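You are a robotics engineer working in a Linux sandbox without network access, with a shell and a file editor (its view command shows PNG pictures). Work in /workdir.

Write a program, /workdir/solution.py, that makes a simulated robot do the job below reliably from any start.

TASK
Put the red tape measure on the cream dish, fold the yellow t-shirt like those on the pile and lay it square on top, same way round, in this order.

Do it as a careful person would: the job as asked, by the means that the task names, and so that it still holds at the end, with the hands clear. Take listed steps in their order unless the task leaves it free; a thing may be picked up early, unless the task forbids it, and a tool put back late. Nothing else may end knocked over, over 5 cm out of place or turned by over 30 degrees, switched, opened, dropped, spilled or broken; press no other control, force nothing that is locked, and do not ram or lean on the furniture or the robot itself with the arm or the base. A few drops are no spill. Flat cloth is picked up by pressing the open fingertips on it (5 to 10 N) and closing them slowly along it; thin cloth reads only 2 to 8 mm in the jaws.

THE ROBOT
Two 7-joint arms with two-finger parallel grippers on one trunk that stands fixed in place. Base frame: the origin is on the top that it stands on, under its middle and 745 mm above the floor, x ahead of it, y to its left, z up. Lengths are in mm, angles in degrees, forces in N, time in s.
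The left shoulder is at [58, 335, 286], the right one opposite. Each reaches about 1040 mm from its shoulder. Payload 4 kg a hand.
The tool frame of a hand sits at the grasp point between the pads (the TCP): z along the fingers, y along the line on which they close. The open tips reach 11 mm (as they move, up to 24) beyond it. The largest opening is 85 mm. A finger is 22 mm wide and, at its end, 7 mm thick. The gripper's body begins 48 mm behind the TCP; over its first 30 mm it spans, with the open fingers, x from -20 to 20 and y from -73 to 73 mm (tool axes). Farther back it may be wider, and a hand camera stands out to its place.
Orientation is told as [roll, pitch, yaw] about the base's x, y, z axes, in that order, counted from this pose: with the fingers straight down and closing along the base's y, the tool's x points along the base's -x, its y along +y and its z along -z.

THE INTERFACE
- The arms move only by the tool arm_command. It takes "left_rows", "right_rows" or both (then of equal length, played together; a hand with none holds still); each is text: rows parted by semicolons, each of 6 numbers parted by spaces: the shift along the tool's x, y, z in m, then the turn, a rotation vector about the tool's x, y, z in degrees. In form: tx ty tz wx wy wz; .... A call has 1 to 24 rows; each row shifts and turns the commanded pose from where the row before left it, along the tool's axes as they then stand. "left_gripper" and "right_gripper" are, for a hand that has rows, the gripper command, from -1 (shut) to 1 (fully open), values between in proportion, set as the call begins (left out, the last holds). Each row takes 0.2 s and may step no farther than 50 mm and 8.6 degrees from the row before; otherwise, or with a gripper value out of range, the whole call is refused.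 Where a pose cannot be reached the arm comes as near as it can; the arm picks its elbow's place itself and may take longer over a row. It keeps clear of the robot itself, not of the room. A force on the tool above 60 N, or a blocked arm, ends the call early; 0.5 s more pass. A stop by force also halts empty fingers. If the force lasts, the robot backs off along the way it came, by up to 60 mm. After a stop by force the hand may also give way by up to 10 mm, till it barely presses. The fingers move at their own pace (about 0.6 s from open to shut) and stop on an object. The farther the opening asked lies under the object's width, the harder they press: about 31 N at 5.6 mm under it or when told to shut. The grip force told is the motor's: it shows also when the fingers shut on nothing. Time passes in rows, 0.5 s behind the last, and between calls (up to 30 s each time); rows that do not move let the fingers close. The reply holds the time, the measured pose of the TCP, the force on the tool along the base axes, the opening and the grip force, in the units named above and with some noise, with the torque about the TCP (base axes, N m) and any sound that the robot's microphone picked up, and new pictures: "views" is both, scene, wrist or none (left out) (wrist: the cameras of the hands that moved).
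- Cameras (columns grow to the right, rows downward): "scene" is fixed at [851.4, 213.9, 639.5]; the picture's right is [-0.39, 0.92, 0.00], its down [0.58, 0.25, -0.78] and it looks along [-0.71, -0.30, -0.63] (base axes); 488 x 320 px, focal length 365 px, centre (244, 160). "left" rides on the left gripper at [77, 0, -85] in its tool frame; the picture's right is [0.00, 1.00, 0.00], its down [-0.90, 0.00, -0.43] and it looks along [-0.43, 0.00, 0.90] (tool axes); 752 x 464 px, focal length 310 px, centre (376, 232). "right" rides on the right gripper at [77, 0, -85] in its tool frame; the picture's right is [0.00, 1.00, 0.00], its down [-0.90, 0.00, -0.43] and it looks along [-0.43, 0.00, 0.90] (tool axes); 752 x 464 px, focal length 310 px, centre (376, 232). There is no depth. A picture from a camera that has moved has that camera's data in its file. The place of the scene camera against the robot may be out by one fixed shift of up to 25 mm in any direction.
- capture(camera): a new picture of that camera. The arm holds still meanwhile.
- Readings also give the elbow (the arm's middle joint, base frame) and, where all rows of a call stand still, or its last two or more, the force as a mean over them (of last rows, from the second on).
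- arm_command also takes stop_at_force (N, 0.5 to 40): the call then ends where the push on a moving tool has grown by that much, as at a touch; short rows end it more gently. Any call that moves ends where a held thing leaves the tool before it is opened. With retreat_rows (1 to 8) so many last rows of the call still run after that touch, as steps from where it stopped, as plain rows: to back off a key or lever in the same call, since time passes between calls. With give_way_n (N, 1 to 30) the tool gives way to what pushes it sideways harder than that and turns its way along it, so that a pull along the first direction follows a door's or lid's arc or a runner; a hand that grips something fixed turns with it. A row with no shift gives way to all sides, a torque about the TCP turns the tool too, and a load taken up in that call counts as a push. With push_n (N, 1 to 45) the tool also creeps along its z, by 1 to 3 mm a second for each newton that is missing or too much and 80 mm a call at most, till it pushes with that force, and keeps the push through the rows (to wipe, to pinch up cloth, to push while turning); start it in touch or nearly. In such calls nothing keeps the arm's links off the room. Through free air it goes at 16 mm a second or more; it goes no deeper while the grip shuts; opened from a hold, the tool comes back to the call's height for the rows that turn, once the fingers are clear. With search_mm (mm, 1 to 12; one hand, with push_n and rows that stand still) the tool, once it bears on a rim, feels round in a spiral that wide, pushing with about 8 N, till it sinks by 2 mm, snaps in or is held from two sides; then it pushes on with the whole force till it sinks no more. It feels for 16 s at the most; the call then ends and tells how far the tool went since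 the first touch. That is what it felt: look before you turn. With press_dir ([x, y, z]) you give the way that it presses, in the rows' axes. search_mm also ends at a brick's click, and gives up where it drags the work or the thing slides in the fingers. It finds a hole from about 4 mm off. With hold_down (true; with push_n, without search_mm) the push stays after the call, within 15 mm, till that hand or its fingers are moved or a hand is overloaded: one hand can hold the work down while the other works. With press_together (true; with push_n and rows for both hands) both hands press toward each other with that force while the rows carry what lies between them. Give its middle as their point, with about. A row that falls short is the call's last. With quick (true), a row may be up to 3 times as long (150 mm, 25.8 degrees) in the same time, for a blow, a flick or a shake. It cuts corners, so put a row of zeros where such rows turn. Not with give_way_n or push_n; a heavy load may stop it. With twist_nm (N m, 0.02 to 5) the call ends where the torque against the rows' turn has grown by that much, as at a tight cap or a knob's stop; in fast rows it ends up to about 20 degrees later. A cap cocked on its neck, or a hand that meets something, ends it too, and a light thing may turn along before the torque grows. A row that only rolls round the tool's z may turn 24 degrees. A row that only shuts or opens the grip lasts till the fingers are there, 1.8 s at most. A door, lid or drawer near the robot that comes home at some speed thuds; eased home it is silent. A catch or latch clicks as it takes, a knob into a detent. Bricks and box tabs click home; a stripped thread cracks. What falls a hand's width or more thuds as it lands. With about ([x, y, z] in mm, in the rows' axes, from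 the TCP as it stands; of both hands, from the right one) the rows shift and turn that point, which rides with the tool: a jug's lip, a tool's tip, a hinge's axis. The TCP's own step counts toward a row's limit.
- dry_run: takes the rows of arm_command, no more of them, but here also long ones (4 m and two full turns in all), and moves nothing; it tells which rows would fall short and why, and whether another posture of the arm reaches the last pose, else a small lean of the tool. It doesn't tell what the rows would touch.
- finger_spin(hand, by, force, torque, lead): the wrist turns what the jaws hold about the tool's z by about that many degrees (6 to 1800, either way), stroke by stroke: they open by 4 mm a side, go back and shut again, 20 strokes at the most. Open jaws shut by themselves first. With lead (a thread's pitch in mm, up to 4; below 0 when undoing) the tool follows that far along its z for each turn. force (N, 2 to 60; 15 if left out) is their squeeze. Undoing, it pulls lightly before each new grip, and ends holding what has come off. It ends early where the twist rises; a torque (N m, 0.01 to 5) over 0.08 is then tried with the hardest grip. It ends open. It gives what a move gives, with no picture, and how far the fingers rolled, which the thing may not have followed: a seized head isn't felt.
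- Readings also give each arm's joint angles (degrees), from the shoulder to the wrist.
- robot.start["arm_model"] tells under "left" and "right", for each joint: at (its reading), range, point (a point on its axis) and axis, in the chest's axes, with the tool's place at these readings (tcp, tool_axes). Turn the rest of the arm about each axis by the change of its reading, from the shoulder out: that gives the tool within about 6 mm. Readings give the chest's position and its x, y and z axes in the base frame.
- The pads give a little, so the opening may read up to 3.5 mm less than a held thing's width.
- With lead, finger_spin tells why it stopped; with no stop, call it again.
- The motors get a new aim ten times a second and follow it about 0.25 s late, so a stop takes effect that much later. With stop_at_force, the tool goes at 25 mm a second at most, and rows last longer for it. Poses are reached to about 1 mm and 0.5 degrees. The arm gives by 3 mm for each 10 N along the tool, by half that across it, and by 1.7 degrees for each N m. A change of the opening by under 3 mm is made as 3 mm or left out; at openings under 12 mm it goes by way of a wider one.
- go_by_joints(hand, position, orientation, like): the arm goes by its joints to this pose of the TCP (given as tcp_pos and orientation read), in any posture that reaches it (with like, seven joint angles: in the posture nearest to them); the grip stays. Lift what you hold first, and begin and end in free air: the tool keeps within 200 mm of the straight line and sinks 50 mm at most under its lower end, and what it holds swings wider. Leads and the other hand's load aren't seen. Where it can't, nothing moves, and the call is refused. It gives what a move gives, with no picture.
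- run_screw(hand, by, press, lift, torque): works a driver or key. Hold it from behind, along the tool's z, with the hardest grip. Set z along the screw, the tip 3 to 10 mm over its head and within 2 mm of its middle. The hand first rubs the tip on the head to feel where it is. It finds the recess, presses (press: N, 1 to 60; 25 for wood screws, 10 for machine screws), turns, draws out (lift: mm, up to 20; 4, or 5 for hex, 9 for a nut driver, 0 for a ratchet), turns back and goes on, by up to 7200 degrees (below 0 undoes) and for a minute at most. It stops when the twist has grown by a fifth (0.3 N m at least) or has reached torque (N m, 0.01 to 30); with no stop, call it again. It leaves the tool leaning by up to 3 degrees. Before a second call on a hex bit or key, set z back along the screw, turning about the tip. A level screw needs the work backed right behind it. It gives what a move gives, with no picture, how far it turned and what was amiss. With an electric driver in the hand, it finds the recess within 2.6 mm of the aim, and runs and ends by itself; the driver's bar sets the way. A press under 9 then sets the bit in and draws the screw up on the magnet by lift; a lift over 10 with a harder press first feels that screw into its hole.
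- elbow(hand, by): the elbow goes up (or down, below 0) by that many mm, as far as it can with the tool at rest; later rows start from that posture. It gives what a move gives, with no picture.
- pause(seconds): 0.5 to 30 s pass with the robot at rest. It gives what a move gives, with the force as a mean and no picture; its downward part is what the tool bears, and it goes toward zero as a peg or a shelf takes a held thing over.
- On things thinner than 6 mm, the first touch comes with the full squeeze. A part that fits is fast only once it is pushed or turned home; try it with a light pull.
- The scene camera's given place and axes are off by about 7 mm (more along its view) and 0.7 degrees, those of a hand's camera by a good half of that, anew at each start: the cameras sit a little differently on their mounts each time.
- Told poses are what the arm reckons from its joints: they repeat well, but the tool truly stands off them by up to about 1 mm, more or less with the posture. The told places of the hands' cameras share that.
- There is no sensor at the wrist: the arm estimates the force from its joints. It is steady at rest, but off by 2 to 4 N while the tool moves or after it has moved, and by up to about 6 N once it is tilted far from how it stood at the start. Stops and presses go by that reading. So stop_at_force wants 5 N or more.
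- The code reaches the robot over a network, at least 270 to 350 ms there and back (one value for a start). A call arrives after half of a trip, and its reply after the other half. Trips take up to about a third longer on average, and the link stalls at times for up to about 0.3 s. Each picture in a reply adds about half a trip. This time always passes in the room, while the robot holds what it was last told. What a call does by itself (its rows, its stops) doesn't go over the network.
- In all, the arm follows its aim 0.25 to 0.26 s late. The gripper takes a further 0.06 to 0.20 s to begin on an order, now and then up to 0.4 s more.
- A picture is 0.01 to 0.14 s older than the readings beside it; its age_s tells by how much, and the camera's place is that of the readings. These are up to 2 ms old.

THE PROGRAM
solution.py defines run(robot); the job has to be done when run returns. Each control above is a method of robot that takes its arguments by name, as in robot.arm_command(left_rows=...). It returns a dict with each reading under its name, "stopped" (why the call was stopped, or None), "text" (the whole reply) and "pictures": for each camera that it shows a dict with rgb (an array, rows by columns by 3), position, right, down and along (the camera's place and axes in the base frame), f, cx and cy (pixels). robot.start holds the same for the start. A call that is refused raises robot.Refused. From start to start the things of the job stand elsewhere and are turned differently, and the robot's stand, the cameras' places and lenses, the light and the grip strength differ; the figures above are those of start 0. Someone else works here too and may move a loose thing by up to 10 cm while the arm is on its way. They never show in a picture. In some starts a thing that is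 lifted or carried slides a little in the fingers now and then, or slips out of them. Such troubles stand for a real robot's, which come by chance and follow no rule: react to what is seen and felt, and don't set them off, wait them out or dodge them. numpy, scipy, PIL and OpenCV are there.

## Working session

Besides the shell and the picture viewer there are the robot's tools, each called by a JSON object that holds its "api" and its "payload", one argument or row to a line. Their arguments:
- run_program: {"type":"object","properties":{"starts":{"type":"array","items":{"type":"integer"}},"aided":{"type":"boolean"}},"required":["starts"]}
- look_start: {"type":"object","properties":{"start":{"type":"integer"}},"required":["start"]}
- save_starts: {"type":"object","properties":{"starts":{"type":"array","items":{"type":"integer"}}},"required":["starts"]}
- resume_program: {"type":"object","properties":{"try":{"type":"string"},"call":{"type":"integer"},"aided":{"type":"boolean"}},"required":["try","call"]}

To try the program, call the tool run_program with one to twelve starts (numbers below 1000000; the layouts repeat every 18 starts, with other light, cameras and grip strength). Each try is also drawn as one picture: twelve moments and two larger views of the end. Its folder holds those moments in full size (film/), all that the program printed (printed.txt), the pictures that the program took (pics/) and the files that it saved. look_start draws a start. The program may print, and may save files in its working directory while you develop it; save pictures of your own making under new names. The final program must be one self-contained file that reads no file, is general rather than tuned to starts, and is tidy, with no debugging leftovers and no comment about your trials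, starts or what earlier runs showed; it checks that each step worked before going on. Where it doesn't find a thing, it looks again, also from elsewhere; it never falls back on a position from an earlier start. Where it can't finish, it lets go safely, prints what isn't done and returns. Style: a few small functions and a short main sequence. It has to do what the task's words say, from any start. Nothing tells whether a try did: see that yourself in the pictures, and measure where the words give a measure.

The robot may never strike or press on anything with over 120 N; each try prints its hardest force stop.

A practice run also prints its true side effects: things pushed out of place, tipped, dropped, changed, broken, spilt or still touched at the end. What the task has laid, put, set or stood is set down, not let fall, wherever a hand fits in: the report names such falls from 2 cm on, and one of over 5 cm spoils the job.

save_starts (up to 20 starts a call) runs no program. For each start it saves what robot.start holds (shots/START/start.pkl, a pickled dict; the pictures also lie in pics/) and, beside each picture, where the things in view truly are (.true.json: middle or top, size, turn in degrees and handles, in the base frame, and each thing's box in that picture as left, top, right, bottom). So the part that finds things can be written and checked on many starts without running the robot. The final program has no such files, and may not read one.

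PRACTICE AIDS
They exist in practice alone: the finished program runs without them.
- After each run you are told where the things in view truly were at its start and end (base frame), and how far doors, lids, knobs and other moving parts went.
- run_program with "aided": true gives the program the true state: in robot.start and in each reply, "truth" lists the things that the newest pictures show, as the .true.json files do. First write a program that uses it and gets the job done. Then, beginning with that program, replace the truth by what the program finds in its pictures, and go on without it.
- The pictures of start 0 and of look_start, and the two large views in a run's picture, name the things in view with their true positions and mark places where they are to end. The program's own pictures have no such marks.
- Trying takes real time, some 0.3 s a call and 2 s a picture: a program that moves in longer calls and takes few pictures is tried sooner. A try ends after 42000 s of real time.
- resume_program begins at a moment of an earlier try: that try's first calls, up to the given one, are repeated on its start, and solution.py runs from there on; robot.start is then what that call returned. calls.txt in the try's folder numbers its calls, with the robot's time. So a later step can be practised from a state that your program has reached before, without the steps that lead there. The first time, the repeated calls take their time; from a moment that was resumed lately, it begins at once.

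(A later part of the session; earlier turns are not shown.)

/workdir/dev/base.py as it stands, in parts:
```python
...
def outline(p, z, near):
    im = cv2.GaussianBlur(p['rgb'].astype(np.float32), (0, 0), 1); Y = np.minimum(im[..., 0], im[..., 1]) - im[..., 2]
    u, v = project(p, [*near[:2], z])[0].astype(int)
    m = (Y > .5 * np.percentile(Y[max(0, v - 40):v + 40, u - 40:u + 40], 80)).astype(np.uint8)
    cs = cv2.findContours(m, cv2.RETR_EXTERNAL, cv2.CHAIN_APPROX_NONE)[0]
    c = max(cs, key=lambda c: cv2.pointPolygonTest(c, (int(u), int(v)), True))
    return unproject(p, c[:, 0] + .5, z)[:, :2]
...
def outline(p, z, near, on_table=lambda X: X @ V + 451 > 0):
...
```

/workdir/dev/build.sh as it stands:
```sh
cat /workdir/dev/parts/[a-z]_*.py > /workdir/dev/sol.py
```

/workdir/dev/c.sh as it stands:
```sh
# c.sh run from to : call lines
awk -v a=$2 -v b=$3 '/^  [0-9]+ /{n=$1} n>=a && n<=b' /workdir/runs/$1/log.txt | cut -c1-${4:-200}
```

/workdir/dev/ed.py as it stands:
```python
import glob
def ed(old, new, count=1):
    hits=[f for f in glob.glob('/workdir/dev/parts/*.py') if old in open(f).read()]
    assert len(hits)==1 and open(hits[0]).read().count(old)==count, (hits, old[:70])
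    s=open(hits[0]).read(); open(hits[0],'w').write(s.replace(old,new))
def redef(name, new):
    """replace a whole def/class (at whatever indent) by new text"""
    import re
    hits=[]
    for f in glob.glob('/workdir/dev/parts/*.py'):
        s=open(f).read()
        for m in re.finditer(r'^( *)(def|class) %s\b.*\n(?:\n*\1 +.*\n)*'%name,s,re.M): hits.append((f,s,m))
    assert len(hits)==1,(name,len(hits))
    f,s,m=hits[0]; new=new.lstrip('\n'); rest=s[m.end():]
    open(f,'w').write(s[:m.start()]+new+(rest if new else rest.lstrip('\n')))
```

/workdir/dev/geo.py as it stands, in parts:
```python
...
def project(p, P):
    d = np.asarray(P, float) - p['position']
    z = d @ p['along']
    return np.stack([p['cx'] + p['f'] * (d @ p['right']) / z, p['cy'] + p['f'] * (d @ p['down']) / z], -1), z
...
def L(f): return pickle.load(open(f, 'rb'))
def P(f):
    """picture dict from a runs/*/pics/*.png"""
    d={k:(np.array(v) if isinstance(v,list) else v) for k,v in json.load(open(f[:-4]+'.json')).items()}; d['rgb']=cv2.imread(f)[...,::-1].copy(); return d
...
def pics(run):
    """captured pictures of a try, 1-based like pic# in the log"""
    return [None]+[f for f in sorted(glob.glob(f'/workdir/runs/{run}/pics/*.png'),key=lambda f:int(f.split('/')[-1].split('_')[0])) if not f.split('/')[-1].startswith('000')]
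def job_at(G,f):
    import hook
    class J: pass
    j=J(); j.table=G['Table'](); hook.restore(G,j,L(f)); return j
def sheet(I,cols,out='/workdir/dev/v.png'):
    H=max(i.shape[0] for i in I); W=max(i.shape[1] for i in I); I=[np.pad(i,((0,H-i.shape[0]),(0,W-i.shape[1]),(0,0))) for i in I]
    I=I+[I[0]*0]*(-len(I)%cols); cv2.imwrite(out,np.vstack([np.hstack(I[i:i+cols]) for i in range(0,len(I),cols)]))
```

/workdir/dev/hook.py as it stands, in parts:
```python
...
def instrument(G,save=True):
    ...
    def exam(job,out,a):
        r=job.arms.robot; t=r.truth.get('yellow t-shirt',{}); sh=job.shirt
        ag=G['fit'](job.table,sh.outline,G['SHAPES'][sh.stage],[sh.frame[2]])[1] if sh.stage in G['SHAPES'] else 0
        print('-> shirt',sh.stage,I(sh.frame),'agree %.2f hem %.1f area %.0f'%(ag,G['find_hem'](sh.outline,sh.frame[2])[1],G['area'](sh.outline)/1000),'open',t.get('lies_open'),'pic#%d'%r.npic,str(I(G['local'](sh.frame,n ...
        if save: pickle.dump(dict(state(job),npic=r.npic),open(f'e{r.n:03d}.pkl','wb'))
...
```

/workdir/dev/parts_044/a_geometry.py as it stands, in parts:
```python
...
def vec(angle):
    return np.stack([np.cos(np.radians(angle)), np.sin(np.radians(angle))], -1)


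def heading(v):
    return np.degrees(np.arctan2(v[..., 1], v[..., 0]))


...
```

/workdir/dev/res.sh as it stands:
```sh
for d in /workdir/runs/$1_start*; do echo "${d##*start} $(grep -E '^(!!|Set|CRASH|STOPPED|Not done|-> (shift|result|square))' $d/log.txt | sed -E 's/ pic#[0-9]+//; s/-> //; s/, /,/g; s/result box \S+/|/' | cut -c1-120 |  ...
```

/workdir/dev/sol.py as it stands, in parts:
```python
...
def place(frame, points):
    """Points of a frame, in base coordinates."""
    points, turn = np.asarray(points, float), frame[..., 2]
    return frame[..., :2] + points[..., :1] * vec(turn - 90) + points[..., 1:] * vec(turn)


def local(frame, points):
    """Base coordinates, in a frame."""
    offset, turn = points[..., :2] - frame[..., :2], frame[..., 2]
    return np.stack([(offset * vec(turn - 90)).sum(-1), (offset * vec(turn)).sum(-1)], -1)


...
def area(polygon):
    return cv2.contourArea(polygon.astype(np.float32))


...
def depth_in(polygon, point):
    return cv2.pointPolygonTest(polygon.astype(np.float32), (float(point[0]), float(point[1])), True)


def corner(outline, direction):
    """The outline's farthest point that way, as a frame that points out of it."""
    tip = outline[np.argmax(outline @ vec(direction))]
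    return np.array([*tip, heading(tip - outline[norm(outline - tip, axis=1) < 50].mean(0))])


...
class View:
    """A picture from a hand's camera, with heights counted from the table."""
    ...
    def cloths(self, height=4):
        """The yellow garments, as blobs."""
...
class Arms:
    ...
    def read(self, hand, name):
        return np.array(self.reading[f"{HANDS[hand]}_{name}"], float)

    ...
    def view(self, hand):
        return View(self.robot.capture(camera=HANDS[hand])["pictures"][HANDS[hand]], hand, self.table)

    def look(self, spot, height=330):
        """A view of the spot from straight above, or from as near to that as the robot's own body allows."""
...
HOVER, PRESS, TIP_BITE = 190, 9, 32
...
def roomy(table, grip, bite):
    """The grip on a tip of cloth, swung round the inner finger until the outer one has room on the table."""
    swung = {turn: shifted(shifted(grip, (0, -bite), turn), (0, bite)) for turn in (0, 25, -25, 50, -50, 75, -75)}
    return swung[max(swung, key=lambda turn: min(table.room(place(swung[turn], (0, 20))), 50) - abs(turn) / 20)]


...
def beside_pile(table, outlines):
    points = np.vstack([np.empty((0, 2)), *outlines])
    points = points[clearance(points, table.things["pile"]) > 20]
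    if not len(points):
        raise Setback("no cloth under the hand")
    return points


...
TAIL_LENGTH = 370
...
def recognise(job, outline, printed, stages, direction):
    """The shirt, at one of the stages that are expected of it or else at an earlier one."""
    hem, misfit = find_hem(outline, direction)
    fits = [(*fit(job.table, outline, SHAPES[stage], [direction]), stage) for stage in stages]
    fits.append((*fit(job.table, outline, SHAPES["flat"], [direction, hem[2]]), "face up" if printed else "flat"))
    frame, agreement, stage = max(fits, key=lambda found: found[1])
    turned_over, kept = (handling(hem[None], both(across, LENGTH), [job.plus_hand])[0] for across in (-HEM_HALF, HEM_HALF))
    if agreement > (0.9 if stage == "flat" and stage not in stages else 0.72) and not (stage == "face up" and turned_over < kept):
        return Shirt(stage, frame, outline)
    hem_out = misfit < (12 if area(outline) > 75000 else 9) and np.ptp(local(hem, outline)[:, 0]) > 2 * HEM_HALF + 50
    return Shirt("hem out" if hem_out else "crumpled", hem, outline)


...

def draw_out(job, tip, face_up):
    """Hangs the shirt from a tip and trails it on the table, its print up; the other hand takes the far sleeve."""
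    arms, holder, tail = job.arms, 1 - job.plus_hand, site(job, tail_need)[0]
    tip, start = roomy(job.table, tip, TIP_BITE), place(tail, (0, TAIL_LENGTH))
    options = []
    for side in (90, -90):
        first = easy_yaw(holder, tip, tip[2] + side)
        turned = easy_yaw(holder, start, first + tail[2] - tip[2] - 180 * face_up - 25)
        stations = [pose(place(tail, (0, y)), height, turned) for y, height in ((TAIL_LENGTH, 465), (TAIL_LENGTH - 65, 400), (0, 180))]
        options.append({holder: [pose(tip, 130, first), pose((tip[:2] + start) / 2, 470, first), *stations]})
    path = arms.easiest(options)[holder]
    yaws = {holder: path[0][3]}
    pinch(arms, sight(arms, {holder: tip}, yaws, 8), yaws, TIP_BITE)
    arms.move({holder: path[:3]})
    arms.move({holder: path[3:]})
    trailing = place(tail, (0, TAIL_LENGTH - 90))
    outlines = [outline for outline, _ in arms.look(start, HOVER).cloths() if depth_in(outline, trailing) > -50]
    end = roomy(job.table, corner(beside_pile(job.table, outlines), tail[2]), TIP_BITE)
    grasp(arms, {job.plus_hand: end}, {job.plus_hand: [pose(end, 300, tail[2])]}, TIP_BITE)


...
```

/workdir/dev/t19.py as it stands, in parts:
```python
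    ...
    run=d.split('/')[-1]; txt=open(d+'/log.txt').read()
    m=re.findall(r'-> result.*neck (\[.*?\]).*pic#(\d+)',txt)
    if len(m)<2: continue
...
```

View /workdir/dev/v.png

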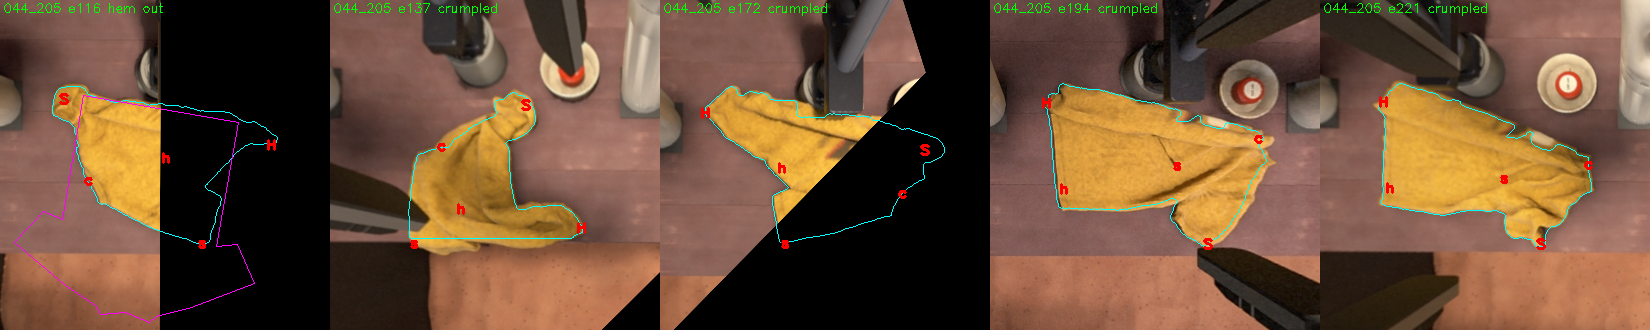

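```bash
cd /workdir/dev && grep -E '^(==|->|Set)' ../runs/044_start205/log.txt | cut -c1-170; for d in ../runs/04[0-4]_start* ../runs/03[6-9]_start*; do grep -E '^-> shirt (hem out|crumpled|face up)' $d/log.txt | tail -n +2 | awk -v d=${d##*runs/} '{print d, $0}' | sed -E 's/-> shirt//; s/_start/_/; s/\[[-0-9, ]+\] agree//; s/pic#[0-9]+//'; done | cut -c1-110 | awk '{print $1,$2,$3,$4,$5,$6,$7,$8}' | tr '\n' ';'
```

```text
== survey call 0 t=0 real=0
-> found pile [190, 520, 10] err [-4, -5]
-> found dish [40, 180] err [2, 5]
-> found tape measure [144, 59] err [5, 5]
-> shirt crumpled [-146, -144, 3] agree 0.00 hem 31.1 area 36 open 0.24 pic#12 
-> table z -1.3 [0, 90, 180, -90] [363, 859, 360, 455] [-2.0, 22.0]
-> calib [-0.1 -5.2 -2.5]
-> calib [2.5 1.4 0.7]
-> found dish [40, 175] err [2, 0]
-> found tape measure [143, 53] err [4, -1]
== move_tape call 55 t=130 real=145
-> found dish [40, 174] err [2, -1]
-> found tape measure [41, 176] err [2, 0]
-> site tail_need [311, -247, 112] 0.2
-> site hem_out_need [-122, 51, 349] 15.1
-> site flat_need [319, -207, 104] 22.9
-> site tail_need [311, -247, 112] 0.2
-> site hem_out_need [-122, 51, 349] 15.1
-> site flat_need [311, -227, 103] 22.9
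-> site tail_need [304, -426, 114] 0.3
-> site hem_out_need [-114, 55, 349] 18.3
-> site flat_need [319, -259, 102] 28.9
-> parking [40, 174] [40, 174]
== unfold call 76 t=178 real=223
-> site tail_need [304, -426, 114] 0.3
== lay_by_sleeves call 100 t=233 real=1298
-> site hem_out_need [-114, 55, 349] 18.3
-> shirt hem out [489, -71, 170] agree 0.00 hem 10.9 area 75 open 0.51 pic#28 [[25,329],[228,391],[126,175],[-197,411]]
== lay_flat call 116 t=277 real=1900
-> site flat_need [319, -259, 102] 28.9
-> shirt crumpled [-68, 31, 0] agree 0.00 hem 6.6 area 54 open 0.41 pic#33 
== unfold call 137 t=329 real=2575
-> site tail_need [304, -426, 114] 0.3
== lay_by_sleeves call 158 t=373 real=3416
-> site hem_out_need [-114, 55, 349] 18.3
-> shirt crumpled [-55, 211, -58] agree 0.00 hem 17.1 area 78 open 0.52 pic#39 
== lay_by_sleeves call 181 t=427 real=4474
-> site hem_out_need [-114, 55, 349] 18.3
-> shirt crumpled [-122, 67, -11] agree 0.00 hem 21.0 area 89 open 0.6 pic#43 
== lay_by_sleeves call 205 t=481 real=5079
-> site hem_out_need [-114, 55, 349] 18.3
Setback: a hand has lost its hold
-> shirt crumpled [-108, 83, -14] agree 0.00 hem 17.9 area 82 open 0.57 pic#48 
== unfold call 221 t=511 real=5380
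040_104 crumpled 0.00 hem 33.0 area 31 open;040_104 crumpled 0.00 hem 10.7 area 73 open;040_104 crumpled 0.00 hem 15.6 area 102 open;040_104 hem out 0.00 hem 7.2 area 87;040_132 hem out 0.00 hem 3.8 area 96;040_71 hem out 0.00 hem 5.0 area 96;040_72 crumpled 0.00 hem 10.2 area 56 open;040_72 crumpled 0.00 hem 9.2 area 67 open;040_72 crumpled 0.00 hem 12.4 area 98 open;040_72 hem out 0.00 hem 8.9 area 97;040_73 hem out 0.00 hem 6.7 area 95;040_74 hem out 0.00 hem 5.6 area 118;040_75 hem out 0.00 hem 5.6 area 102;040_77 hem out 0.00 hem 6.3 area 100;040_79 hem out 0.00 hem 5.2 area 90;040_81 hem out 0.00 hem 5.7 area 99;040_82 hem out 0.00 hem 4.7 area 117;040_83 hem out 0.00 hem 6.1 area 99;041_100 hem out 0.00 hem 4.6 area 103;041_122 hem out 0.00 hem 6.3 area 88;041_150 hem out 0.00 hem 3.5 area 97;041_76 hem out 0.00 hem 4.6 area 94;041_84 hem out 0.00 hem 3.8 area 97;041_85 hem out 0.00 hem 3.9 area 102;041_88 hem out 0.00 hem 3.2 area 104;041_89 hem out 0.00 hem 6.0 area 94;041_95 hem out 0.00 hem 4.5 area 93;041_97 hem out 0.00 hem 4.4 area 90;041_97 crumpled 0.00 hem 19.7 area 99 open;041_97 hem out 0.00 hem 2.9 area 88;041_98 hem out 0.00 hem 4.8 area 104;042_105 hem out 0.00 hem 3.8 area 104;042_107 hem out 0.00 hem 4.6 area 94;042_115 hem out 0.00 hem 10.4 area 75;042_115 crumpled 0.00 hem 7.9 area 56 open;042_115 hem out 0.00 hem 2.5 area 89;042_118 hem out 0.00 hem 5.5 area 107;042_125 hem out 0.00 hem 4.1 area 103;042_133 hem out 0.00 hem 3.3 area 88;042_136 hem out 0.00 hem 4.5 area 112;042_143 hem out 0.00 hem 3.0 area 101;042_151 hem out 0.00 hem 5.1 area 85;042_154 hem out 0.00 hem 4.5 area 107;042_168 hem out 0.00 hem 6.6 area 101;042_99 hem out 0.00 hem 4.9 area 98;044_101 hem out 0.00 hem 4.5 area 105;044_140 hem out 0.00 hem 3.0 area 99;044_161 hem out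 0.00 hem 3.9 area 101;044_169 hem out 0.00 hem 3.8 area 94;044_172 hem out 0.00 hem 3.8 area 104;044_186 hem out 0.00 hem 3.8 area 96;044_187 crumpled 0.00 hem 19.3 area 76 open;044_187 hem out 0.00 hem 4.5 area 76;044_205 hem out 0.00 hem 10.9 area 75;044_205 crumpled 0.00 hem 6.6 area 54 open;044_205 crumpled 0.00 hem 17.1 area 78 open;044_205 crumpled 0.00 hem 21.0 area 89 open;044_205 crumpled 0.00 hem 17.9 area 82 open;044_90 hem out 0.00 hem 4.8 area 96;044_91 hem out 0.00 hem 5.0 area 97;044_92 hem out 0.00 hem 6.5 area 112;044_93 hem out 0.00 hem 4.9 area 101;036_18 hem out 0.00 hem 4.8 area 96;036_19 crumpled 0.00 hem 24.8 area 34 open;036_19 hem out 0.00 hem 4.2 area 106;036_20 hem out 0.00 hem 4.3 area 94;036_20 crumpled 0.00 hem 30.4 area 28 open;036_21 hem out 0.00 hem 4.6 area 101;036_22 hem out 0.00 hem 7.6 area 99;036_22 hem out 0.00 hem 8.0 area 106;036_22 hem out 0.00 hem 7.5 area 106;036_22 hem out 0.00 hem 7.6 area 100;036_22 hem out 0.00 hem 6.0 area 106;036_22 hem out 0.00 hem 7.1 area 106;036_22 crumpled 0.00 hem 14.5 area 96 open;036_22 hem out 0.00 hem 4.8 area 104;036_22 face up 0.00 hem 6.2 area 133;036_23 hem out 0.00 hem 4.7 area 99;036_23 hem out 0.00 hem 4.2 area 97;036_23 crumpled 0.00 hem 17.5 area 82 open;036_23 hem out 0.00 hem 5.0 area 101;036_23 crumpled 0.00 hem 9.5 area 72 open;036_25 crumpled 0.00 hem 12.6 area 64 open;036_25 crumpled 0.00 hem 12.6 area 66 open;036_25 crumpled 0.00 hem 10.9 area 65 open;036_25 crumpled 0.00 hem 10.4 area 64 open;036_25 crumpled 0.00 hem 10.8 area 65 open;036_25 crumpled 0.00 hem 13.3 area 47 open;036_25 crumpled 0.00 hem 11.6 area 56 open;036_25 crumpled 0.00 hem 14.6 area 78 open;036_25 hem out 0.00 hem 3.4 area 85;036_27 hem out 0.00 hem 3.9 area 107;036_27 crumpled 0.00 hem 8.3 area 86 open;036_27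 crumpled 0.00 hem 18.2 area 83 open;036_27 crumpled 0.00 hem 11.2 area 88 open;036_27 crumpled 0.00 hem 19.0 area 82 open;036_28 hem out 0.00 hem 4.4 area 98;036_31 hem out 0.00 hem 2.7 area 101;036_33 hem out 0.00 hem 3.7 area 104;036_35 hem out 0.00 hem 4.9 area 101;037_36 hem out 0.00 hem 5.2 area 97;037_37 hem out 0.00 hem 5.0 area 102;037_38 hem out 0.00 hem 3.7 area 96;037_39 hem out 0.00 hem 5.0 area 117;037_40 hem out 0.00 hem 5.0 area 105;037_41 face up 0.00 hem 3.6 area 117;037_41 hem out 0.00 hem 2.6 area 100;037_41 crumpled 0.00 hem 39.5 area 32 open;037_45 hem out 0.00 hem 3.6 area 103;037_46 hem out 0.00 hem 6.2 area 118;037_47 hem out 0.00 hem 4.3 area 93;037_49 hem out 0.00 hem 4.6 area 101;037_51 hem out 0.00 hem 4.8 area 98;037_53 hem out 0.00 hem 4.6 area 99;038_114 hem out 0.00 hem 4.5 area 99;038_54 hem out 0.00 hem 5.0 area 109;038_56 hem out 0.00 hem 4.8 area 96;038_58 hem out 0.00 hem 8.2 area 104;038_62 hem out 0.00 hem 3.6 area 103;038_63 hem out 0.00 hem 3.9 area 99;038_64 hem out 0.00 hem 5.6 area 105;038_65 hem out 0.00 hem 3.9 area 101;038_66 hem out 0.00 hem 5.7 area 98;038_69 hem out 0.00 hem 3.8 area 99;038_70 hem out 0.00 hem 4.1 area 111;038_86 hem out 0.00 hem 3.2 area 104;039_104 crumpled 0.00 hem 5.2 area 67 open;039_104 crumpled 0.00 hem 21.2 area 100 open;039_104 crumpled 0.00 hem 12.7 area 84 open;039_104 crumpled 0.00 hem 19.2 area 94 open;039_132 hem out 0.00 hem 5.0 area 95;039_67 hem out 0.00 hem 4.3 area 98;039_73 hem out 0.00 hem 4.8 area 97;039_75 hem out 0.00 hem 4.9 area 101;039_77 crumpled 0.00 hem 21.1 area 108 open;039_77 hem out 0.00 hem 4.7 area 92;039_79 hem out 0.00 hem 4.9 area 94;039_80 hem out 0.00 hem 4.5 area 101;039_81 hem out 0.00 hem 4.3 area 99;039_82 hem out 0.00 hem 4.9 area 110;039_87 hem out 0.00 hem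 3.4 area 106;
```

```bash
cd /workdir/dev && cat ex.py; cat geo.py; for s in 042_start115 042_start133 042_start151 044_start169 044_start187 044_start205 041_start97; do echo $s; awk '/== unfold/{f=1} /== lay_by_sleeves/{exit} f' ../runs/$s/log.txt | grep -E 'pic#|site' | tr '\n' ' '; echo; done; bash c.sh 044_start205 77 101 150
```

```text
# ex.py cols res run:e<call> | run:p<pic#> ... : ortho crops of the examine results / pictures
import sys; sys.path.insert(0,'/workdir/dev')
from sol import *
from geo import *
cols,res=int(sys.argv[1]),float(sys.argv[2]); I=[]; R=float(__import__('os').environ.get('R',330))
for a in sys.argv[3:]:
    run,items=a.split(':'); run=run.replace('_','_start') if 'start' not in run else run
    for it in (items.split(',') if items!='all' else [f.split('/')[-1][:-4] for f in sorted(glob.glob(f'/workdir/runs/{run}/e*.pkl'))]):
        st=L(f'/workdir/runs/{run}/e{int(it[1:]):03d}.pkl') if it[0]=='e' else L(sorted(glob.glob(f'/workdir/runs/{run}/s*.pkl'))[-1])
        z=st['table']['z']; F=pics(run)
        if it[0]=='e': stage,fr,ol=st['shirt'][:3]; c=(ol.min(0)+ol.max(0))/2; ps=[P(F[st['npic']-i]) for i in ((1,0) if stage not in('packet','crumpled','hem out') else (0,))]; h=5
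        else:
            ps=[P(F[int(it[1:])])]; p=ps[0]; c=p['position'][:2]+77*unit(p['along'][:2]); h=5 if it[0]=='p' else 65
        im=None
        for p in ps:
            o,ok=ortho(p,z+h,c[0]-R,c[0]+R,c[1]-R,c[1]+R,res); m,_=ortho(dict(p,rgb=past_fingers(p['rgb'].shape[:2]).astype(np.uint8)),z+h,c[0]-R,c[0]+R,c[1]-R,c[1]+R,res)
            if im is None: im=o
            else: im[m>0]=o[m>0]
        im=(255*(im[...,::-1]/255)**0.8).astype(np.uint8).copy(); px=lambda q:((np.asarray(q)[...,:2]-c+R)/res)[...,::-1].astype(np.int32)
        if it[0]=='e':
            cv2.polylines(im,[px(ol)],True,(255,255,0),1)
            if stage!='crumpled': cv2.polylines(im,[px(place(fr,SHAPES.get(stage,SHAPES['flat'])))],True,(255,0,255),1)
            t=st['truth'].get('yellow t-shirt')
            for k,q in zip(('h','H','s','S','c'),[*t['own_corners'],t['neck']] if t else []): cv2.putText(im,k,tuple((px(np.array(q))+[-4,4]).tolist()),0,0.45,(0,0,255),2)
        if it[0]=='q': cv2.polylines(im,[px(place(st['job']['pile'],SHAPES['packet']))],True,(255,0,255),1)
        cv2.putText(im,run.replace('start','')+' '+it+' '+(stage if it[0]=='e' else ''),(3,12),0,0.42,(0,255,0),1); I.append(im)
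sheet(I,cols)
import numpy as np, cv2, pickle, json
def project(p, P):
    d = np.asarray(P, float) - p['position']
    z = d @ p['along']
    return np.stack([p['cx'] + p['f'] * (d @ p['right']) / z, p['cy'] + p['f'] * (d @ p['down']) / z], -1), z
def unproject(p, uv, z):
    uv = np.asarray(uv, float)
    r = p['along'] + ((uv[..., :1] - p['cx']) * p['right'] + (uv[..., 1:] - p['cy']) * p['down']) / p['f']
    return p['position'] + r * ((z - p['position'][2]) / r[..., 2:])
def ortho(p, z, x0, x1, y0, y1, res):
    X, Y = np.meshgrid(np.arange(x0, x1, res), np.arange(y0, y1, res), indexing='ij')
    uv, d = project(p, np.stack([X, Y, np.full_like(X, z, dtype=float)], -1))
    uv[d < 10] = -10
    uv = uv.astype(np.float32) - 0.5
    im = cv2.remap(p['rgb'], uv[..., 0], uv[..., 1], cv2.INTER_LINEAR)
    h, w = p['rgb'].shape[:2]
    return im, (uv[..., 0] >= 0) & (uv[..., 0] <= w - 1) & (uv[..., 1] >= 0) & (uv[..., 1] <= h - 1)
def truth(s):
    seen = {}
    for k in ('scene', 'right', 'left'):
        for t in json.load(open(f'/workdir/shots/{s}/pics/000_{k}.true.json'))['things']:
            if t['name'] not in seen or t['centre'][2] > seen[t['name']]['centre'][2]: seen[t['name']] = t
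    return seen
def L(f): return pickle.load(open(f, 'rb'))
def P(f):
    """picture dict from a runs/*/pics/*.png"""
    d={k:(np.array(v) if isinstance(v,list) else v) for k,v in json.load(open(f[:-4]+'.json')).items()}; d['rgb']=cv2.imread(f)[...,::-1].copy(); return d
import glob, re
def pics(run):
    """captured pictures of a try, 1-based like pic# in the log"""
    return [None]+[f for f in sorted(glob.glob(f'/workdir/runs/{run}/pics/*.png'),key=lambda f:int(f.split('/')[-1].split('_')[0])) if not f.split('/')[-1].startswith('000')]
def job_at(G,f):
    import hook
    class J: pass
    j=J(); j.table=G['Table'](); hook.restore(G,j,L(f)); return j
def sheet(I,cols,out='/workdir/dev/v.png'):
    H=max(i.shape[0] for i in I); W=max(i.shape[1] for i in I); I=[np.pad(i,((0,H-i.shape[0]),(0,W-i.shape[1]),(0,0))) for i in I]
    I=I+[I[0]*0]*(-len(I)%cols); cv2.imwrite(out,np.vstack([np.hstack(I[i:i+cols]) for i in range(0,len(I),cols)]))
042_start115
-> site tail_need [300, -434, 114] 0.3   80 pic#24 right   92 pic#25 left   94 pic#26 left 
042_start133
-> site tail_need [304, -426, 114] 0.3   83 pic#24 right   95 pic#25 left   98 pic#26 left 
042_start151
-> site tail_need [279, -191, 91] 0.3   103 pic#28 right   114 pic#29 left   116 pic#30 left 
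044_start169
-> site tail_need [304, -426, 114] 0.3   83 pic#24 right   95 pic#25 left   97 pic#26 left 
044_start187
-> site tail_need [304, -426, 114] 0.3   82 pic#24 right   94 pic#25 left   96 pic#26 left 
044_start205
-> site tail_need [304, -426, 114] 0.3   81 pic#24 right   93 pic#25 left   95 pic#26 left 
041_start97
-> site tail_need [304, -426, 114] 0.3   84 pic#25 right   96 pic#26 left   98 pic#27 left 
  77 t=186  l:[249,303,356][0,0,127] F[0,-2,2] w84.8 q[51,-21,27,27] r:[285,-324,311][0,0,174] F[2,0,0] w85.1 q[21,-12,16,-13] 
  78 t=189 go_by_joints l:[249,303,355][0,0,127] F[0,1,2] w84.8 q[14,-17,4,43] 
  79 t=190  l:[318,374,359][0,0,158] F[1,-2,0] w84.8 q[5,-7,13,29] r:[249,-200,266][0,0,-179] F[1,-1,1] w85.1 q[30,-8,-3,-32] 
  80 t=194  l:[408,424,363][0,0,-165] F[-2,0,0] w84.8 q[0,6,18,3] r:[109,-23,212][0,0,-171] F[0,-2,0] w85.1 q[58,9,-26,-78] 
  81 pic#24 right
  82 t=197  r:[112,-44,25][2,-4,-171] F[0,-1,1] w52.4 q[66,34,-14,-83] 
  83 t=198  r:[112,-44,22][2,-4,-171] F[2,-1,9] z21.5 w53.2 q[67,35,-13,-84] push_n 
  84 t=199  r:[113,-50,23][3,-4,-171] F[1,-2,12] z23.1 w40.3 q[66,35,-14,-83] push_n 
  85 t=201  r:[114,-55,25][4,-4,-171] F[2,0,13] z24.8 w25.2 q[66,34,-13,-83] push_n 
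  86 t=202  r:[116,-66,26][5,-4,-171] F[0,0,10] z25.9 w5.9 q[66,34,-13,-83] push_n 
  87 t=206  r:[156,-86,484][0,0,179] F[0,0,0] w5.9 q[50,-5,-15,-67] 
  88 t=210  r:[303,-426,204][0,0,179] F[0,0,0] w5.9 q[32,1,56,23] 
  89 t=212  l:[320,245,311][0,0,158] F[2,0,1] w84.8 q[17,-4,-1,4] 
  90 t=214  l:[251,93,264][0,0,127] F[2,1,0] w84.8 q[33,3,-18,1] 
  91 t=216  l:[153,-88,212][0,0,90] F[1,1,1] w85.1 q[57,25,-29,0] 
  92 t=219 go_by_joints l:[153,-88,212][0,0,90] F[2,0,-1] w84.8 q[74,22,-5,10] 
  93 pic#25 left
  94 t=224  l:[279,-107,212][0,0,-174] F[-2,-1,0] w84.8 q[76,29,19,-60] 
  95 pic#26 left
  96 t=227  l:[280,-112,24][2,0,-174] F[0,-1,1] w52.1 q[71,45,13,-54] 
  97 t=229  l:[280,-112,21][2,0,-174] F[0,-2,7] z20.6 w52.4 q[71,45,13,-54] push_n 
  98 t=230  l:[281,-117,22][3,0,-174] F[0,2,10] z22.5 w40.0 q[71,45,13,-54] push_n 
  99 t=231  l:[282,-124,24][3,0,-174] F[-1,3,10] z23.6 w26.9 q[71,45,12,-54] push_n 
  100 t=233  l:[283,-138,24][6,0,-174] F[-2,-2,8] z24.3 w3.6 q[70,46,11,-54] push_n 
== lay_by_sleeves call 100 t=233 real=1298
-> site hem_out_need [-114, 55, 349] 18.3
  101 t=239  l:[291,121,390][0,-1,79] F[2,-2,-1] w3.6 q[48,0,6,58] r:[238,-161,393][0,0,-101] F[2,-1,0] w5.6 q[62,-10,15,31] 
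```

```bash
cd /workdir/dev && cat > t20.py <<'EOF'
# tail pictures, in the tail's frame
import sys; sys.path.insert(0,'/workdir/dev')
from sol import *
from geo import *
I=[]
for run in sys.argv[2:]:
    run=run.replace('_','_start'); log=open(f'/workdir/runs/{run}/log.txt').read()
    seg=log[log.index('== unfold'):]; nxt=re.search(r'-> shirt (\w+ ?\w*) .*?hem (\S+) area (\d+)',seg).groups(); seg=seg[:seg.index('== lay_by')]
    tail=np.array(eval(re.search(r'tail_need (\[.*?\])',seg).group(1)),float); ns=[int(n) for n in re.findall(r'pic#(\d+)',seg)]
    last=re.findall(r'[lr]:(\[.*?\])\[.*? w(\S+) .*push_n',seg)
    st=L(sorted(glob.glob(f'/workdir/runs/{run}/s*.pkl'))[-1]); z=st['table']['z']; F=pics(run); p=P(F[ns[1]])
    X,Y=np.meshgrid(np.arange(-220,220,2.),np.arange(560,100,-2.)); W=place(tail,np.stack([X,Y],-1))
    uv,d=project(p,np.dstack([W,np.full(X.shape,z+8)])); im=cv2.remap(p['rgb'],*uv.astype(np.float32).transpose(2,0,1),cv2.INTER_LINEAR)
    im=(255*(im[...,::-1]/255)**0.8).astype(np.uint8).copy(); g=local(tail,np.array(eval(last[-1][0]),float))
    cv2.circle(im,(int((g[0]+220)/2),int((560-g[1])/2)),5,(0,0,255),2)
    cv2.putText(im,run.replace('start','')+' '+' '.join(nxt)+' w'+last[3][1],(2,12),0,0.36,(0,255,0),1); I.append(im)
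sheet(I,int(sys.argv[1]))
EOF
python3 t20.py 7 042_115 044_187 044_205 042_133 042_151 044_169 041_97 044_90 044_91 044_92 044_93 044_101 040_72 039_77
```

```text
(no output)
```

View /workdir/dev/v.png

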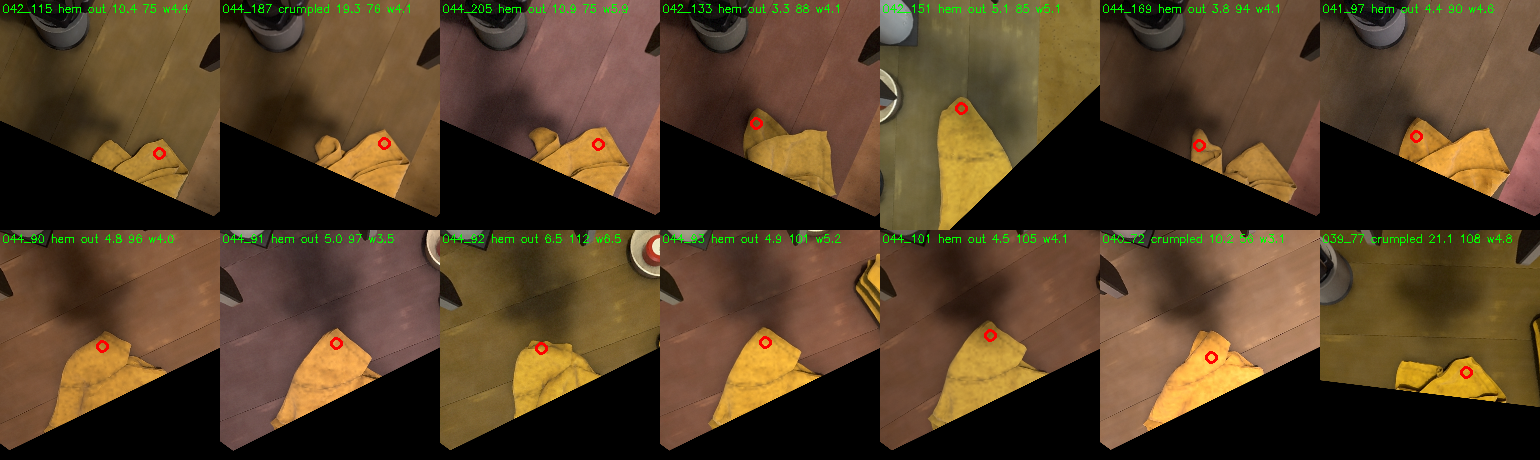

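```bash
cd /workdir/dev && cat parts/a_geometry.py; grep -n "def corner" -A14 parts/*.py | head -40; grep -n "def edge_near" -A14 parts/b*.py parts/c*.py
```

```text
"""Put the tape measure on the dish, then fold the t-shirt and lay it on the pile.

Lengths are in mm and angles in degrees. A garment's frame is (x, y, heading): its origin lies
midway between the collar's tips, its own y runs from there to the hem, along the heading.
"""
from collections import namedtuple
from contextlib import suppress
from itertools import product

import cv2
import numpy as np
from numpy.linalg import norm
from scipy.fft import dctn, idctn
from scipy.spatial import ConvexHull, cKDTree
from scipy.spatial.transform import Rotation

HANDS = ("left", "right")
LEFT, RIGHT = 0, 1
SIDE = (1, -1)
SHOULDERS = np.array([(60.0, 332.0, 290.0), (60.0, -332.0, 290.0)])
UPPER_ARM, FOREARM, TCP_TO_TIPS, WIDE_OPEN = 420.8, 314.4, 24.0, 85
FINGERS_DOWN = np.diag([-1.0, 1.0, -1.0])
FEET = [(0, 0, 45), (60, 332, 60), (60, -332, 60)]  # the trunk and the arms' bases: x, y, radius

HALF_WIDTH, FOLDED_LENGTH, PILE_HEIGHT = 90, 216, 55
DISH_RADIUS, DISH_HEIGHT, TAPE_RADIUS, TAPE_HEIGHT = 56, 23, 26, 20
HEM_HALF, LENGTH = 157, 425
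CUFF, ROCK = (243, 112), (36, 166)
NECK = [(0, 12), (50, 0), (62, 15)]
OPEN_SIDE = NECK + [(128, 45), CUFF, (197, 183), (HEM_HALF, 173), (HEM_HALF, LENGTH)]
FOLDED_SIDE = NECK + [(HALF_WIDTH, 28), (HALF_WIDTH, LENGTH)]
PACKET_SIDE = NECK + [(HALF_WIDTH, 28), (HALF_WIDTH, FOLDED_LENGTH)]


class Setback(Exception):
    """A step did not work; the program looks again and goes on from what it finds."""


# ---------------------------------------------------------------- plane geometry

def vec(angle):
    return np.stack([np.cos(np.radians(angle)), np.sin(np.radians(angle))], -1)


def heading(v):
    return np.degrees(np.arctan2(v[..., 1], v[..., 0]))


def unit(v):
    return v / (norm(v, axis=-1, keepdims=True) + 1e-9)


def wrap(angle, period=360):
    return (angle + period / 2) % period - period / 2


def place(frame, points):
    """Points of a frame, in base coordinates."""
    points, turn = np.asarray(points, float), frame[..., 2]
    return frame[..., :2] + points[..., :1] * vec(turn - 90) + points[..., 1:] * vec(turn)


def local(frame, points):
    """Base coordinates, in a frame."""
    offset, turn = points[..., :2] - frame[..., :2], frame[..., 2]
    return np.stack([(offset * vec(turn - 90)).sum(-1), (offset * vec(turn)).sum(-1)], -1)


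def shifted(frame, point, turn=0):
    return np.array([*place(frame, point), frame[2] + turn])


def resample(polygon, step):
    ring = np.vstack([polygon, polygon[:1]])
    run_length = np.r_[0, np.cumsum(norm(np.diff(ring, axis=0), axis=1))]
    at = np.arange(0, run_length[-1], step)
    return np.stack([np.interp(at, run_length, ring[:, i]) for i in range(2)], 1)


def garment(plus_side, minus_side):
    return np.vstack([plus_side, np.array(minus_side[:0:-1]) * [-1.0, 1.0]])


def area(polygon):
    return cv2.contourArea(polygon.astype(np.float32))


def centroid(polygon):
    moments = cv2.moments(polygon.astype(np.float32))
    return np.array([moments["m10"], moments["m01"]]) / moments["m00"]


def depth_in(polygon, point):
    return cv2.pointPolygonTest(polygon.astype(np.float32), (float(point[0]), float(point[1])), True)


def corner(outline, direction):
    """The outline's farthest point that way, as a frame that points out of it."""
    tip = outline[np.argmax(outline @ vec(direction))]
    return np.array([*tip, heading(tip - outline[norm(outline - tip, axis=1) < 50].mean(0))])


def edge_near(outline, grip):
    """The grip, moved along its heading on to the outline."""
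    across, out = local(grip, outline).T
    merit = np.where(np.hypot(2 * across, out) < 40, out - 3 * np.abs(across), -np.inf)
    if np.isinf(merit).all():
        raise Setback("the cloth's edge is not where it was")
    return shifted(grip, (0, out[merit.argmax()]))


def lack(shortfall):
    return np.maximum(shortfall, 0) ** 2 / 100


def minimise(cost, start, step, halvings):
    """Pattern search; cost takes many candidates at once."""
    moves = np.array(list(product(*((0, -size, size) if size else (0,) for size in step))), float)
    while halvings:
        costs = cost(start + moves)
        start = start + moves[costs.argmin()]
        if costs.argmin() == 0:
            moves, halvings = moves / 2, halvings - 1
    return start, costs[0]


def fit(table, outline, shape, headings):
    """The frame that lays the shape best on the outline, and the share of both that then agrees."""
    seen, model = table.inside(resample(outline, 5)), resample(shape, 2)
    tree, fits = cKDTree(model), []
    for start in headings:
        frame = np.array([0.0, 0.0, start])
        frame[:2] = centroid(outline) - place(frame, centroid(shape))
        for scale in np.geomspace(60, 10, 50):
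            gap, nearest = tree.query(local(frame, seen))
            weight = 1 / (1 + (gap / scale) ** 2) ** 2
            weight /= weight.sum()
            middle, pairs = weight @ seen, model[nearest]
            spread = (pairs - weight @ pairs).T @ ((seen - middle) * weight[:, None])
            frame[2] = 90 + np.degrees(np.arctan2(spread[0, 1] - spread[1, 0], np.trace(spread)))
            frame[:2] += middle - place(frame, weight @ pairs)
        back_gap = cKDTree(seen).query(table.inside(place(frame, model)))[0]
        fits.append((frame, min(np.mean(gap < 19), np.mean(back_gap < 19)) - gap.mean() / 1000))
    return max(fits, key=lambda found: found[1])


parts/a_geometry.py:97:def corner(outline, direction):
parts/a_geometry.py-98-    """The outline's farthest point that way, as a frame that points out of it."""
parts/a_geometry.py-99-    tip = outline[np.argmax(outline @ vec(direction))]
parts/a_geometry.py-100-    return np.array([*tip, heading(tip - outline[norm(outline - tip, axis=1) < 50].mean(0))])
parts/a_geometry.py-101-
parts/a_geometry.py-102-
parts/a_geometry.py-103-def edge_near(outline, grip):
parts/a_geometry.py-104-    """The grip, moved along its heading on to the outline."""
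parts/a_geometry.py-105-    across, out = local(grip, outline).T
parts/a_geometry.py-106-    merit = np.where(np.hypot(2 * across, out) < 40, out - 3 * np.abs(across), -np.inf)
parts/a_geometry.py-107-    if np.isinf(merit).all():
parts/a_geometry.py-108-        raise Setback("the cloth's edge is not where it was")
parts/a_geometry.py-109-    return shifted(grip, (0, out[merit.argmax()]))
parts/a_geometry.py-110-
parts/a_geometry.py-111-
```

```bash
cd /workdir/dev && python3 - <<'EOF'
from ed import *
ed('''    trailing = place(tail, (0, TAIL_LENGTH - 90))
    outlines = [outline for outline, _ in arms.look(start, HOVER).cloths() if depth_in(outline, trailing) > -50]
    end = roomy(job.table, corner(beside_pile(job.table, outlines), tail[2]), TIP_BITE)
''','''    end = roomy(job.table, trailing_tip(job.table, arms.look(start, HOVER), tail), TIP_BITE)
''')
ed('''def draw_out(job, tip, face_up):''','''def trailing_tip(table, view, tail):
    """The tip that hung lowest: it lies farthest behind the hand, and near the line that the hand went along."""
    points = beside_pile(table, [outline for outline, _ in view.cloths() if depth_in(outline, place(tail, (0, TAIL_LENGTH - 90))) > -50])
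    across, along = local(tail, points).T
    return corner(points[np.abs(across - across[np.argmax(along - np.abs(across) / 2)]) < 50], tail[2])


def draw_out(job, tip, face_up):''')
ed("misfit < (12 if area(outline) > 75000 else 9) and","misfit < 9.5 and")
EOF
bash build.sh; python3 - <<'EOF'
import re
s=open('/workdir/dev/t20.py').read()
s=s.replace("    cv2.putText(im,run","""    job=job_at(globals(),sorted(glob.glob(f'/workdir/runs/{run}/s*.pkl'))[-1]); e=trailing_tip(job.table,View(p,int('right' in F[ns[1]]),job.table),tail)
    q=[local(tail,place(e,(0,b))) for b in (0,-32)]; cv2.line(im,*[(int((g[0]+220)/2),int((560-g[1])/2)) for g in q],(255,0,0),2); im=im[70:]
    cv2.putText(im,run""")
open('/workdir/dev/t20.py','w').write(s)
EOF
python3 t20.py 8 042_115 044_187 044_205 042_133 042_151 044_169 041_97 044_90 044_91 044_92 044_93 044_101 040_72 039_77 044_172 044_161 044_186 044_140 042_118 042_136 042_154 042_107 042_125 042_143 042_105 042_168 042_99 041_89 041_100 041_122 041_95 041_76; grep -n "area(" parts/*.py
```

```text
parts/a_geometry.py:84:def area(polygon):
parts/b_vision.py:79:            if area(outline) > least_area:
parts/b_vision.py:126:            if len(rock) > 30 and 25000 < area(outline) < 70000:
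parts/b_vision.py:156:        large = [ring for ring in rings(cloth) if area(self.grid[ring]) > 12000]
parts/c_table.py:132:            if area(grid[ring]) > 900:
parts/f_things.py:51:             if area(outline) > 10000 and clearance(centroid(outline), job.table.things["pile"]) > 60]
```

View /workdir/dev/v.png

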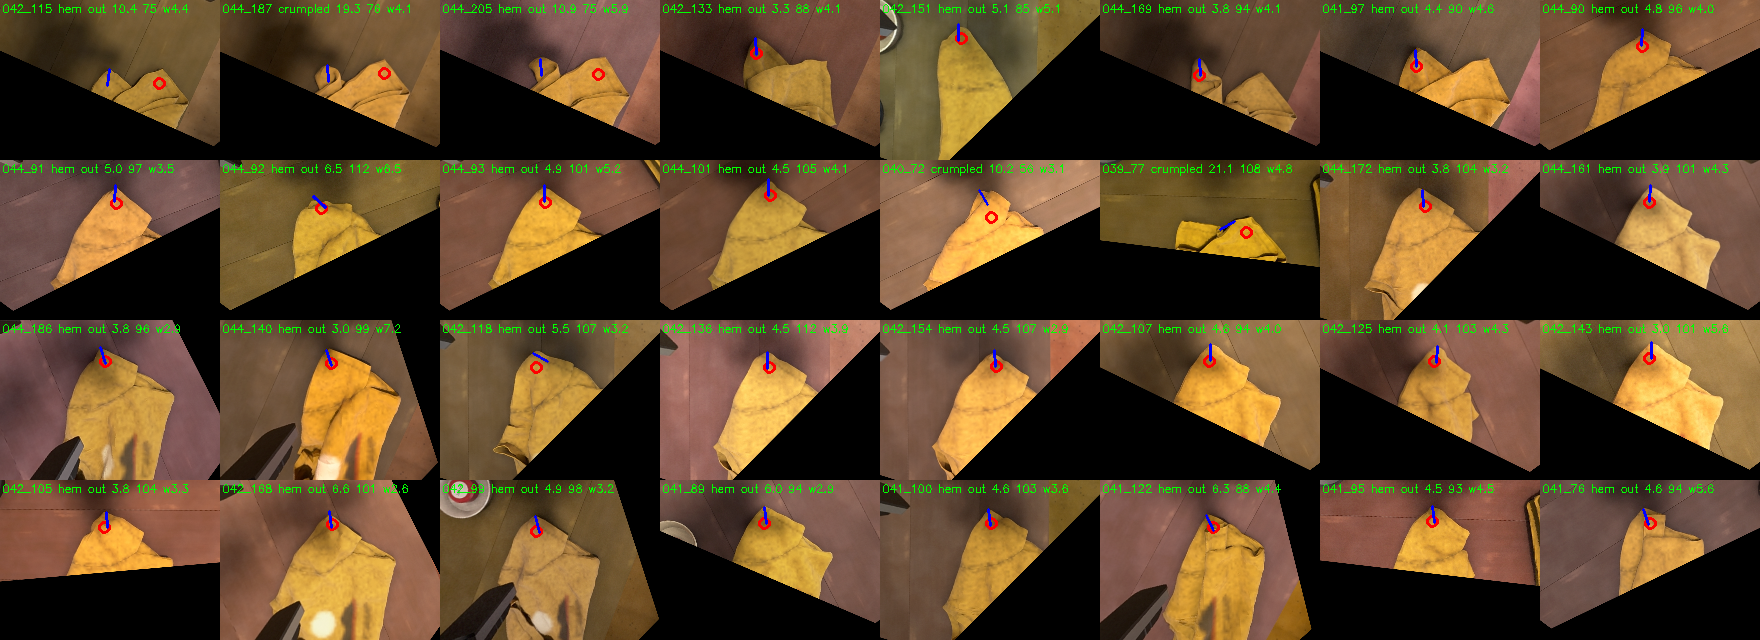

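```bash
cd /workdir/dev && python3 - <<'EOF'
from ed import *
ed('''    return corner(points[np.abs(across - across[np.argmax(along - np.abs(across) / 2)]) < 50], tail[2])
''','''    tips = [index for index, x in enumerate(across) if along[index] == along[np.abs(across - x) < 25].max()]
    return pointing_out(points, max(tips, key=lambda index: along[index] - abs(across[index]) / 2))
''')
redef('corner','''def pointing_out(outline, index):
    """That point of the outline, as a frame that points out of it."""
    tip = outline[index]
    return np.array([*tip, heading(tip - outline[norm(outline - tip, axis=1) < 50].mean(0))])


def corner(outline, direction):
    return pointing_out(outline, np.argmax(outline @ vec(direction)))
''')
EOF
bash build.sh; sed -n '/^def depth_in/,/^def edge_near/p' parts/a_geometry.py; python3 t20.py 8 042_115 044_187 044_205 042_133 044_169 041_97 044_92 040_72 039_77 042_118 041_122 041_76 039_104 040_104 044_186 042_143
```

```text
def depth_in(polygon, point):
    return cv2.pointPolygonTest(polygon.astype(np.float32), (float(point[0]), float(point[1])), True)


def pointing_out(outline, index):
    """That point of the outline, as a frame that points out of it."""
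    tip = outline[index]
    return np.array([*tip, heading(tip - outline[norm(outline - tip, axis=1) < 50].mean(0))])


def corner(outline, direction):
    return pointing_out(outline, np.argmax(outline @ vec(direction)))


def edge_near(outline, grip):Traceback (most recent call last):
  File "/workdir/dev/t20.py", line 16, in <module>
    job=job_at(globals(),sorted(glob.glob(f'/workdir/runs/{run}/s*.pkl'))[-1]); e=trailing_tip(job.table,View(p,int('right' in F[ns[1]]),job.table),tail)
                                                                                  ~~~~~~~~~~~~^^^^^^^^^^^^^^^^^^^^^^^^^^^^^^^^^^^^^^^^^^^^^^^^^^^^^^^^^^^
  File "/workdir/dev/sol.py", line 1171, in trailing_tip
    points = beside_pile(table, [outline for outline, _ in view.cloths() if depth_in(outline, place(tail, (0, TAIL_LENGTH - 90))) > -50])
  File "/workdir/dev/sol.py", line 727, in beside_pile
    raise Setback("no cloth under the hand")
sol.Setback: no cloth under the hand
```

View /workdir/dev/v.png

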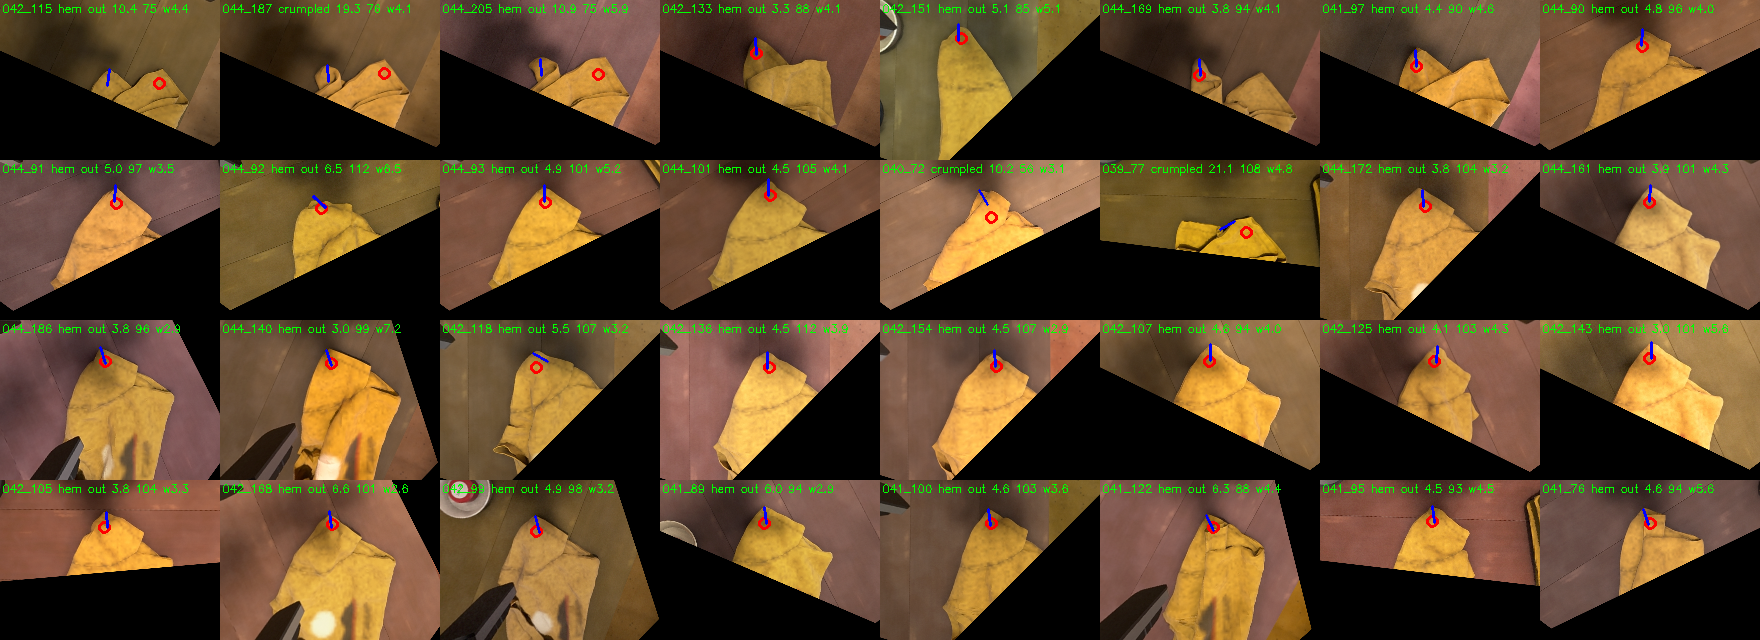

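```bash
cd /workdir/dev && grep -h Setback ../runs/040_start104/log.txt; python3 t20.py 8 042_115 044_187 044_205 042_133 044_169 041_97 044_92 040_72 039_77 042_118 041_122 041_76 039_104 044_186 042_143
```

```text
Setback: no cloth under the hand
```

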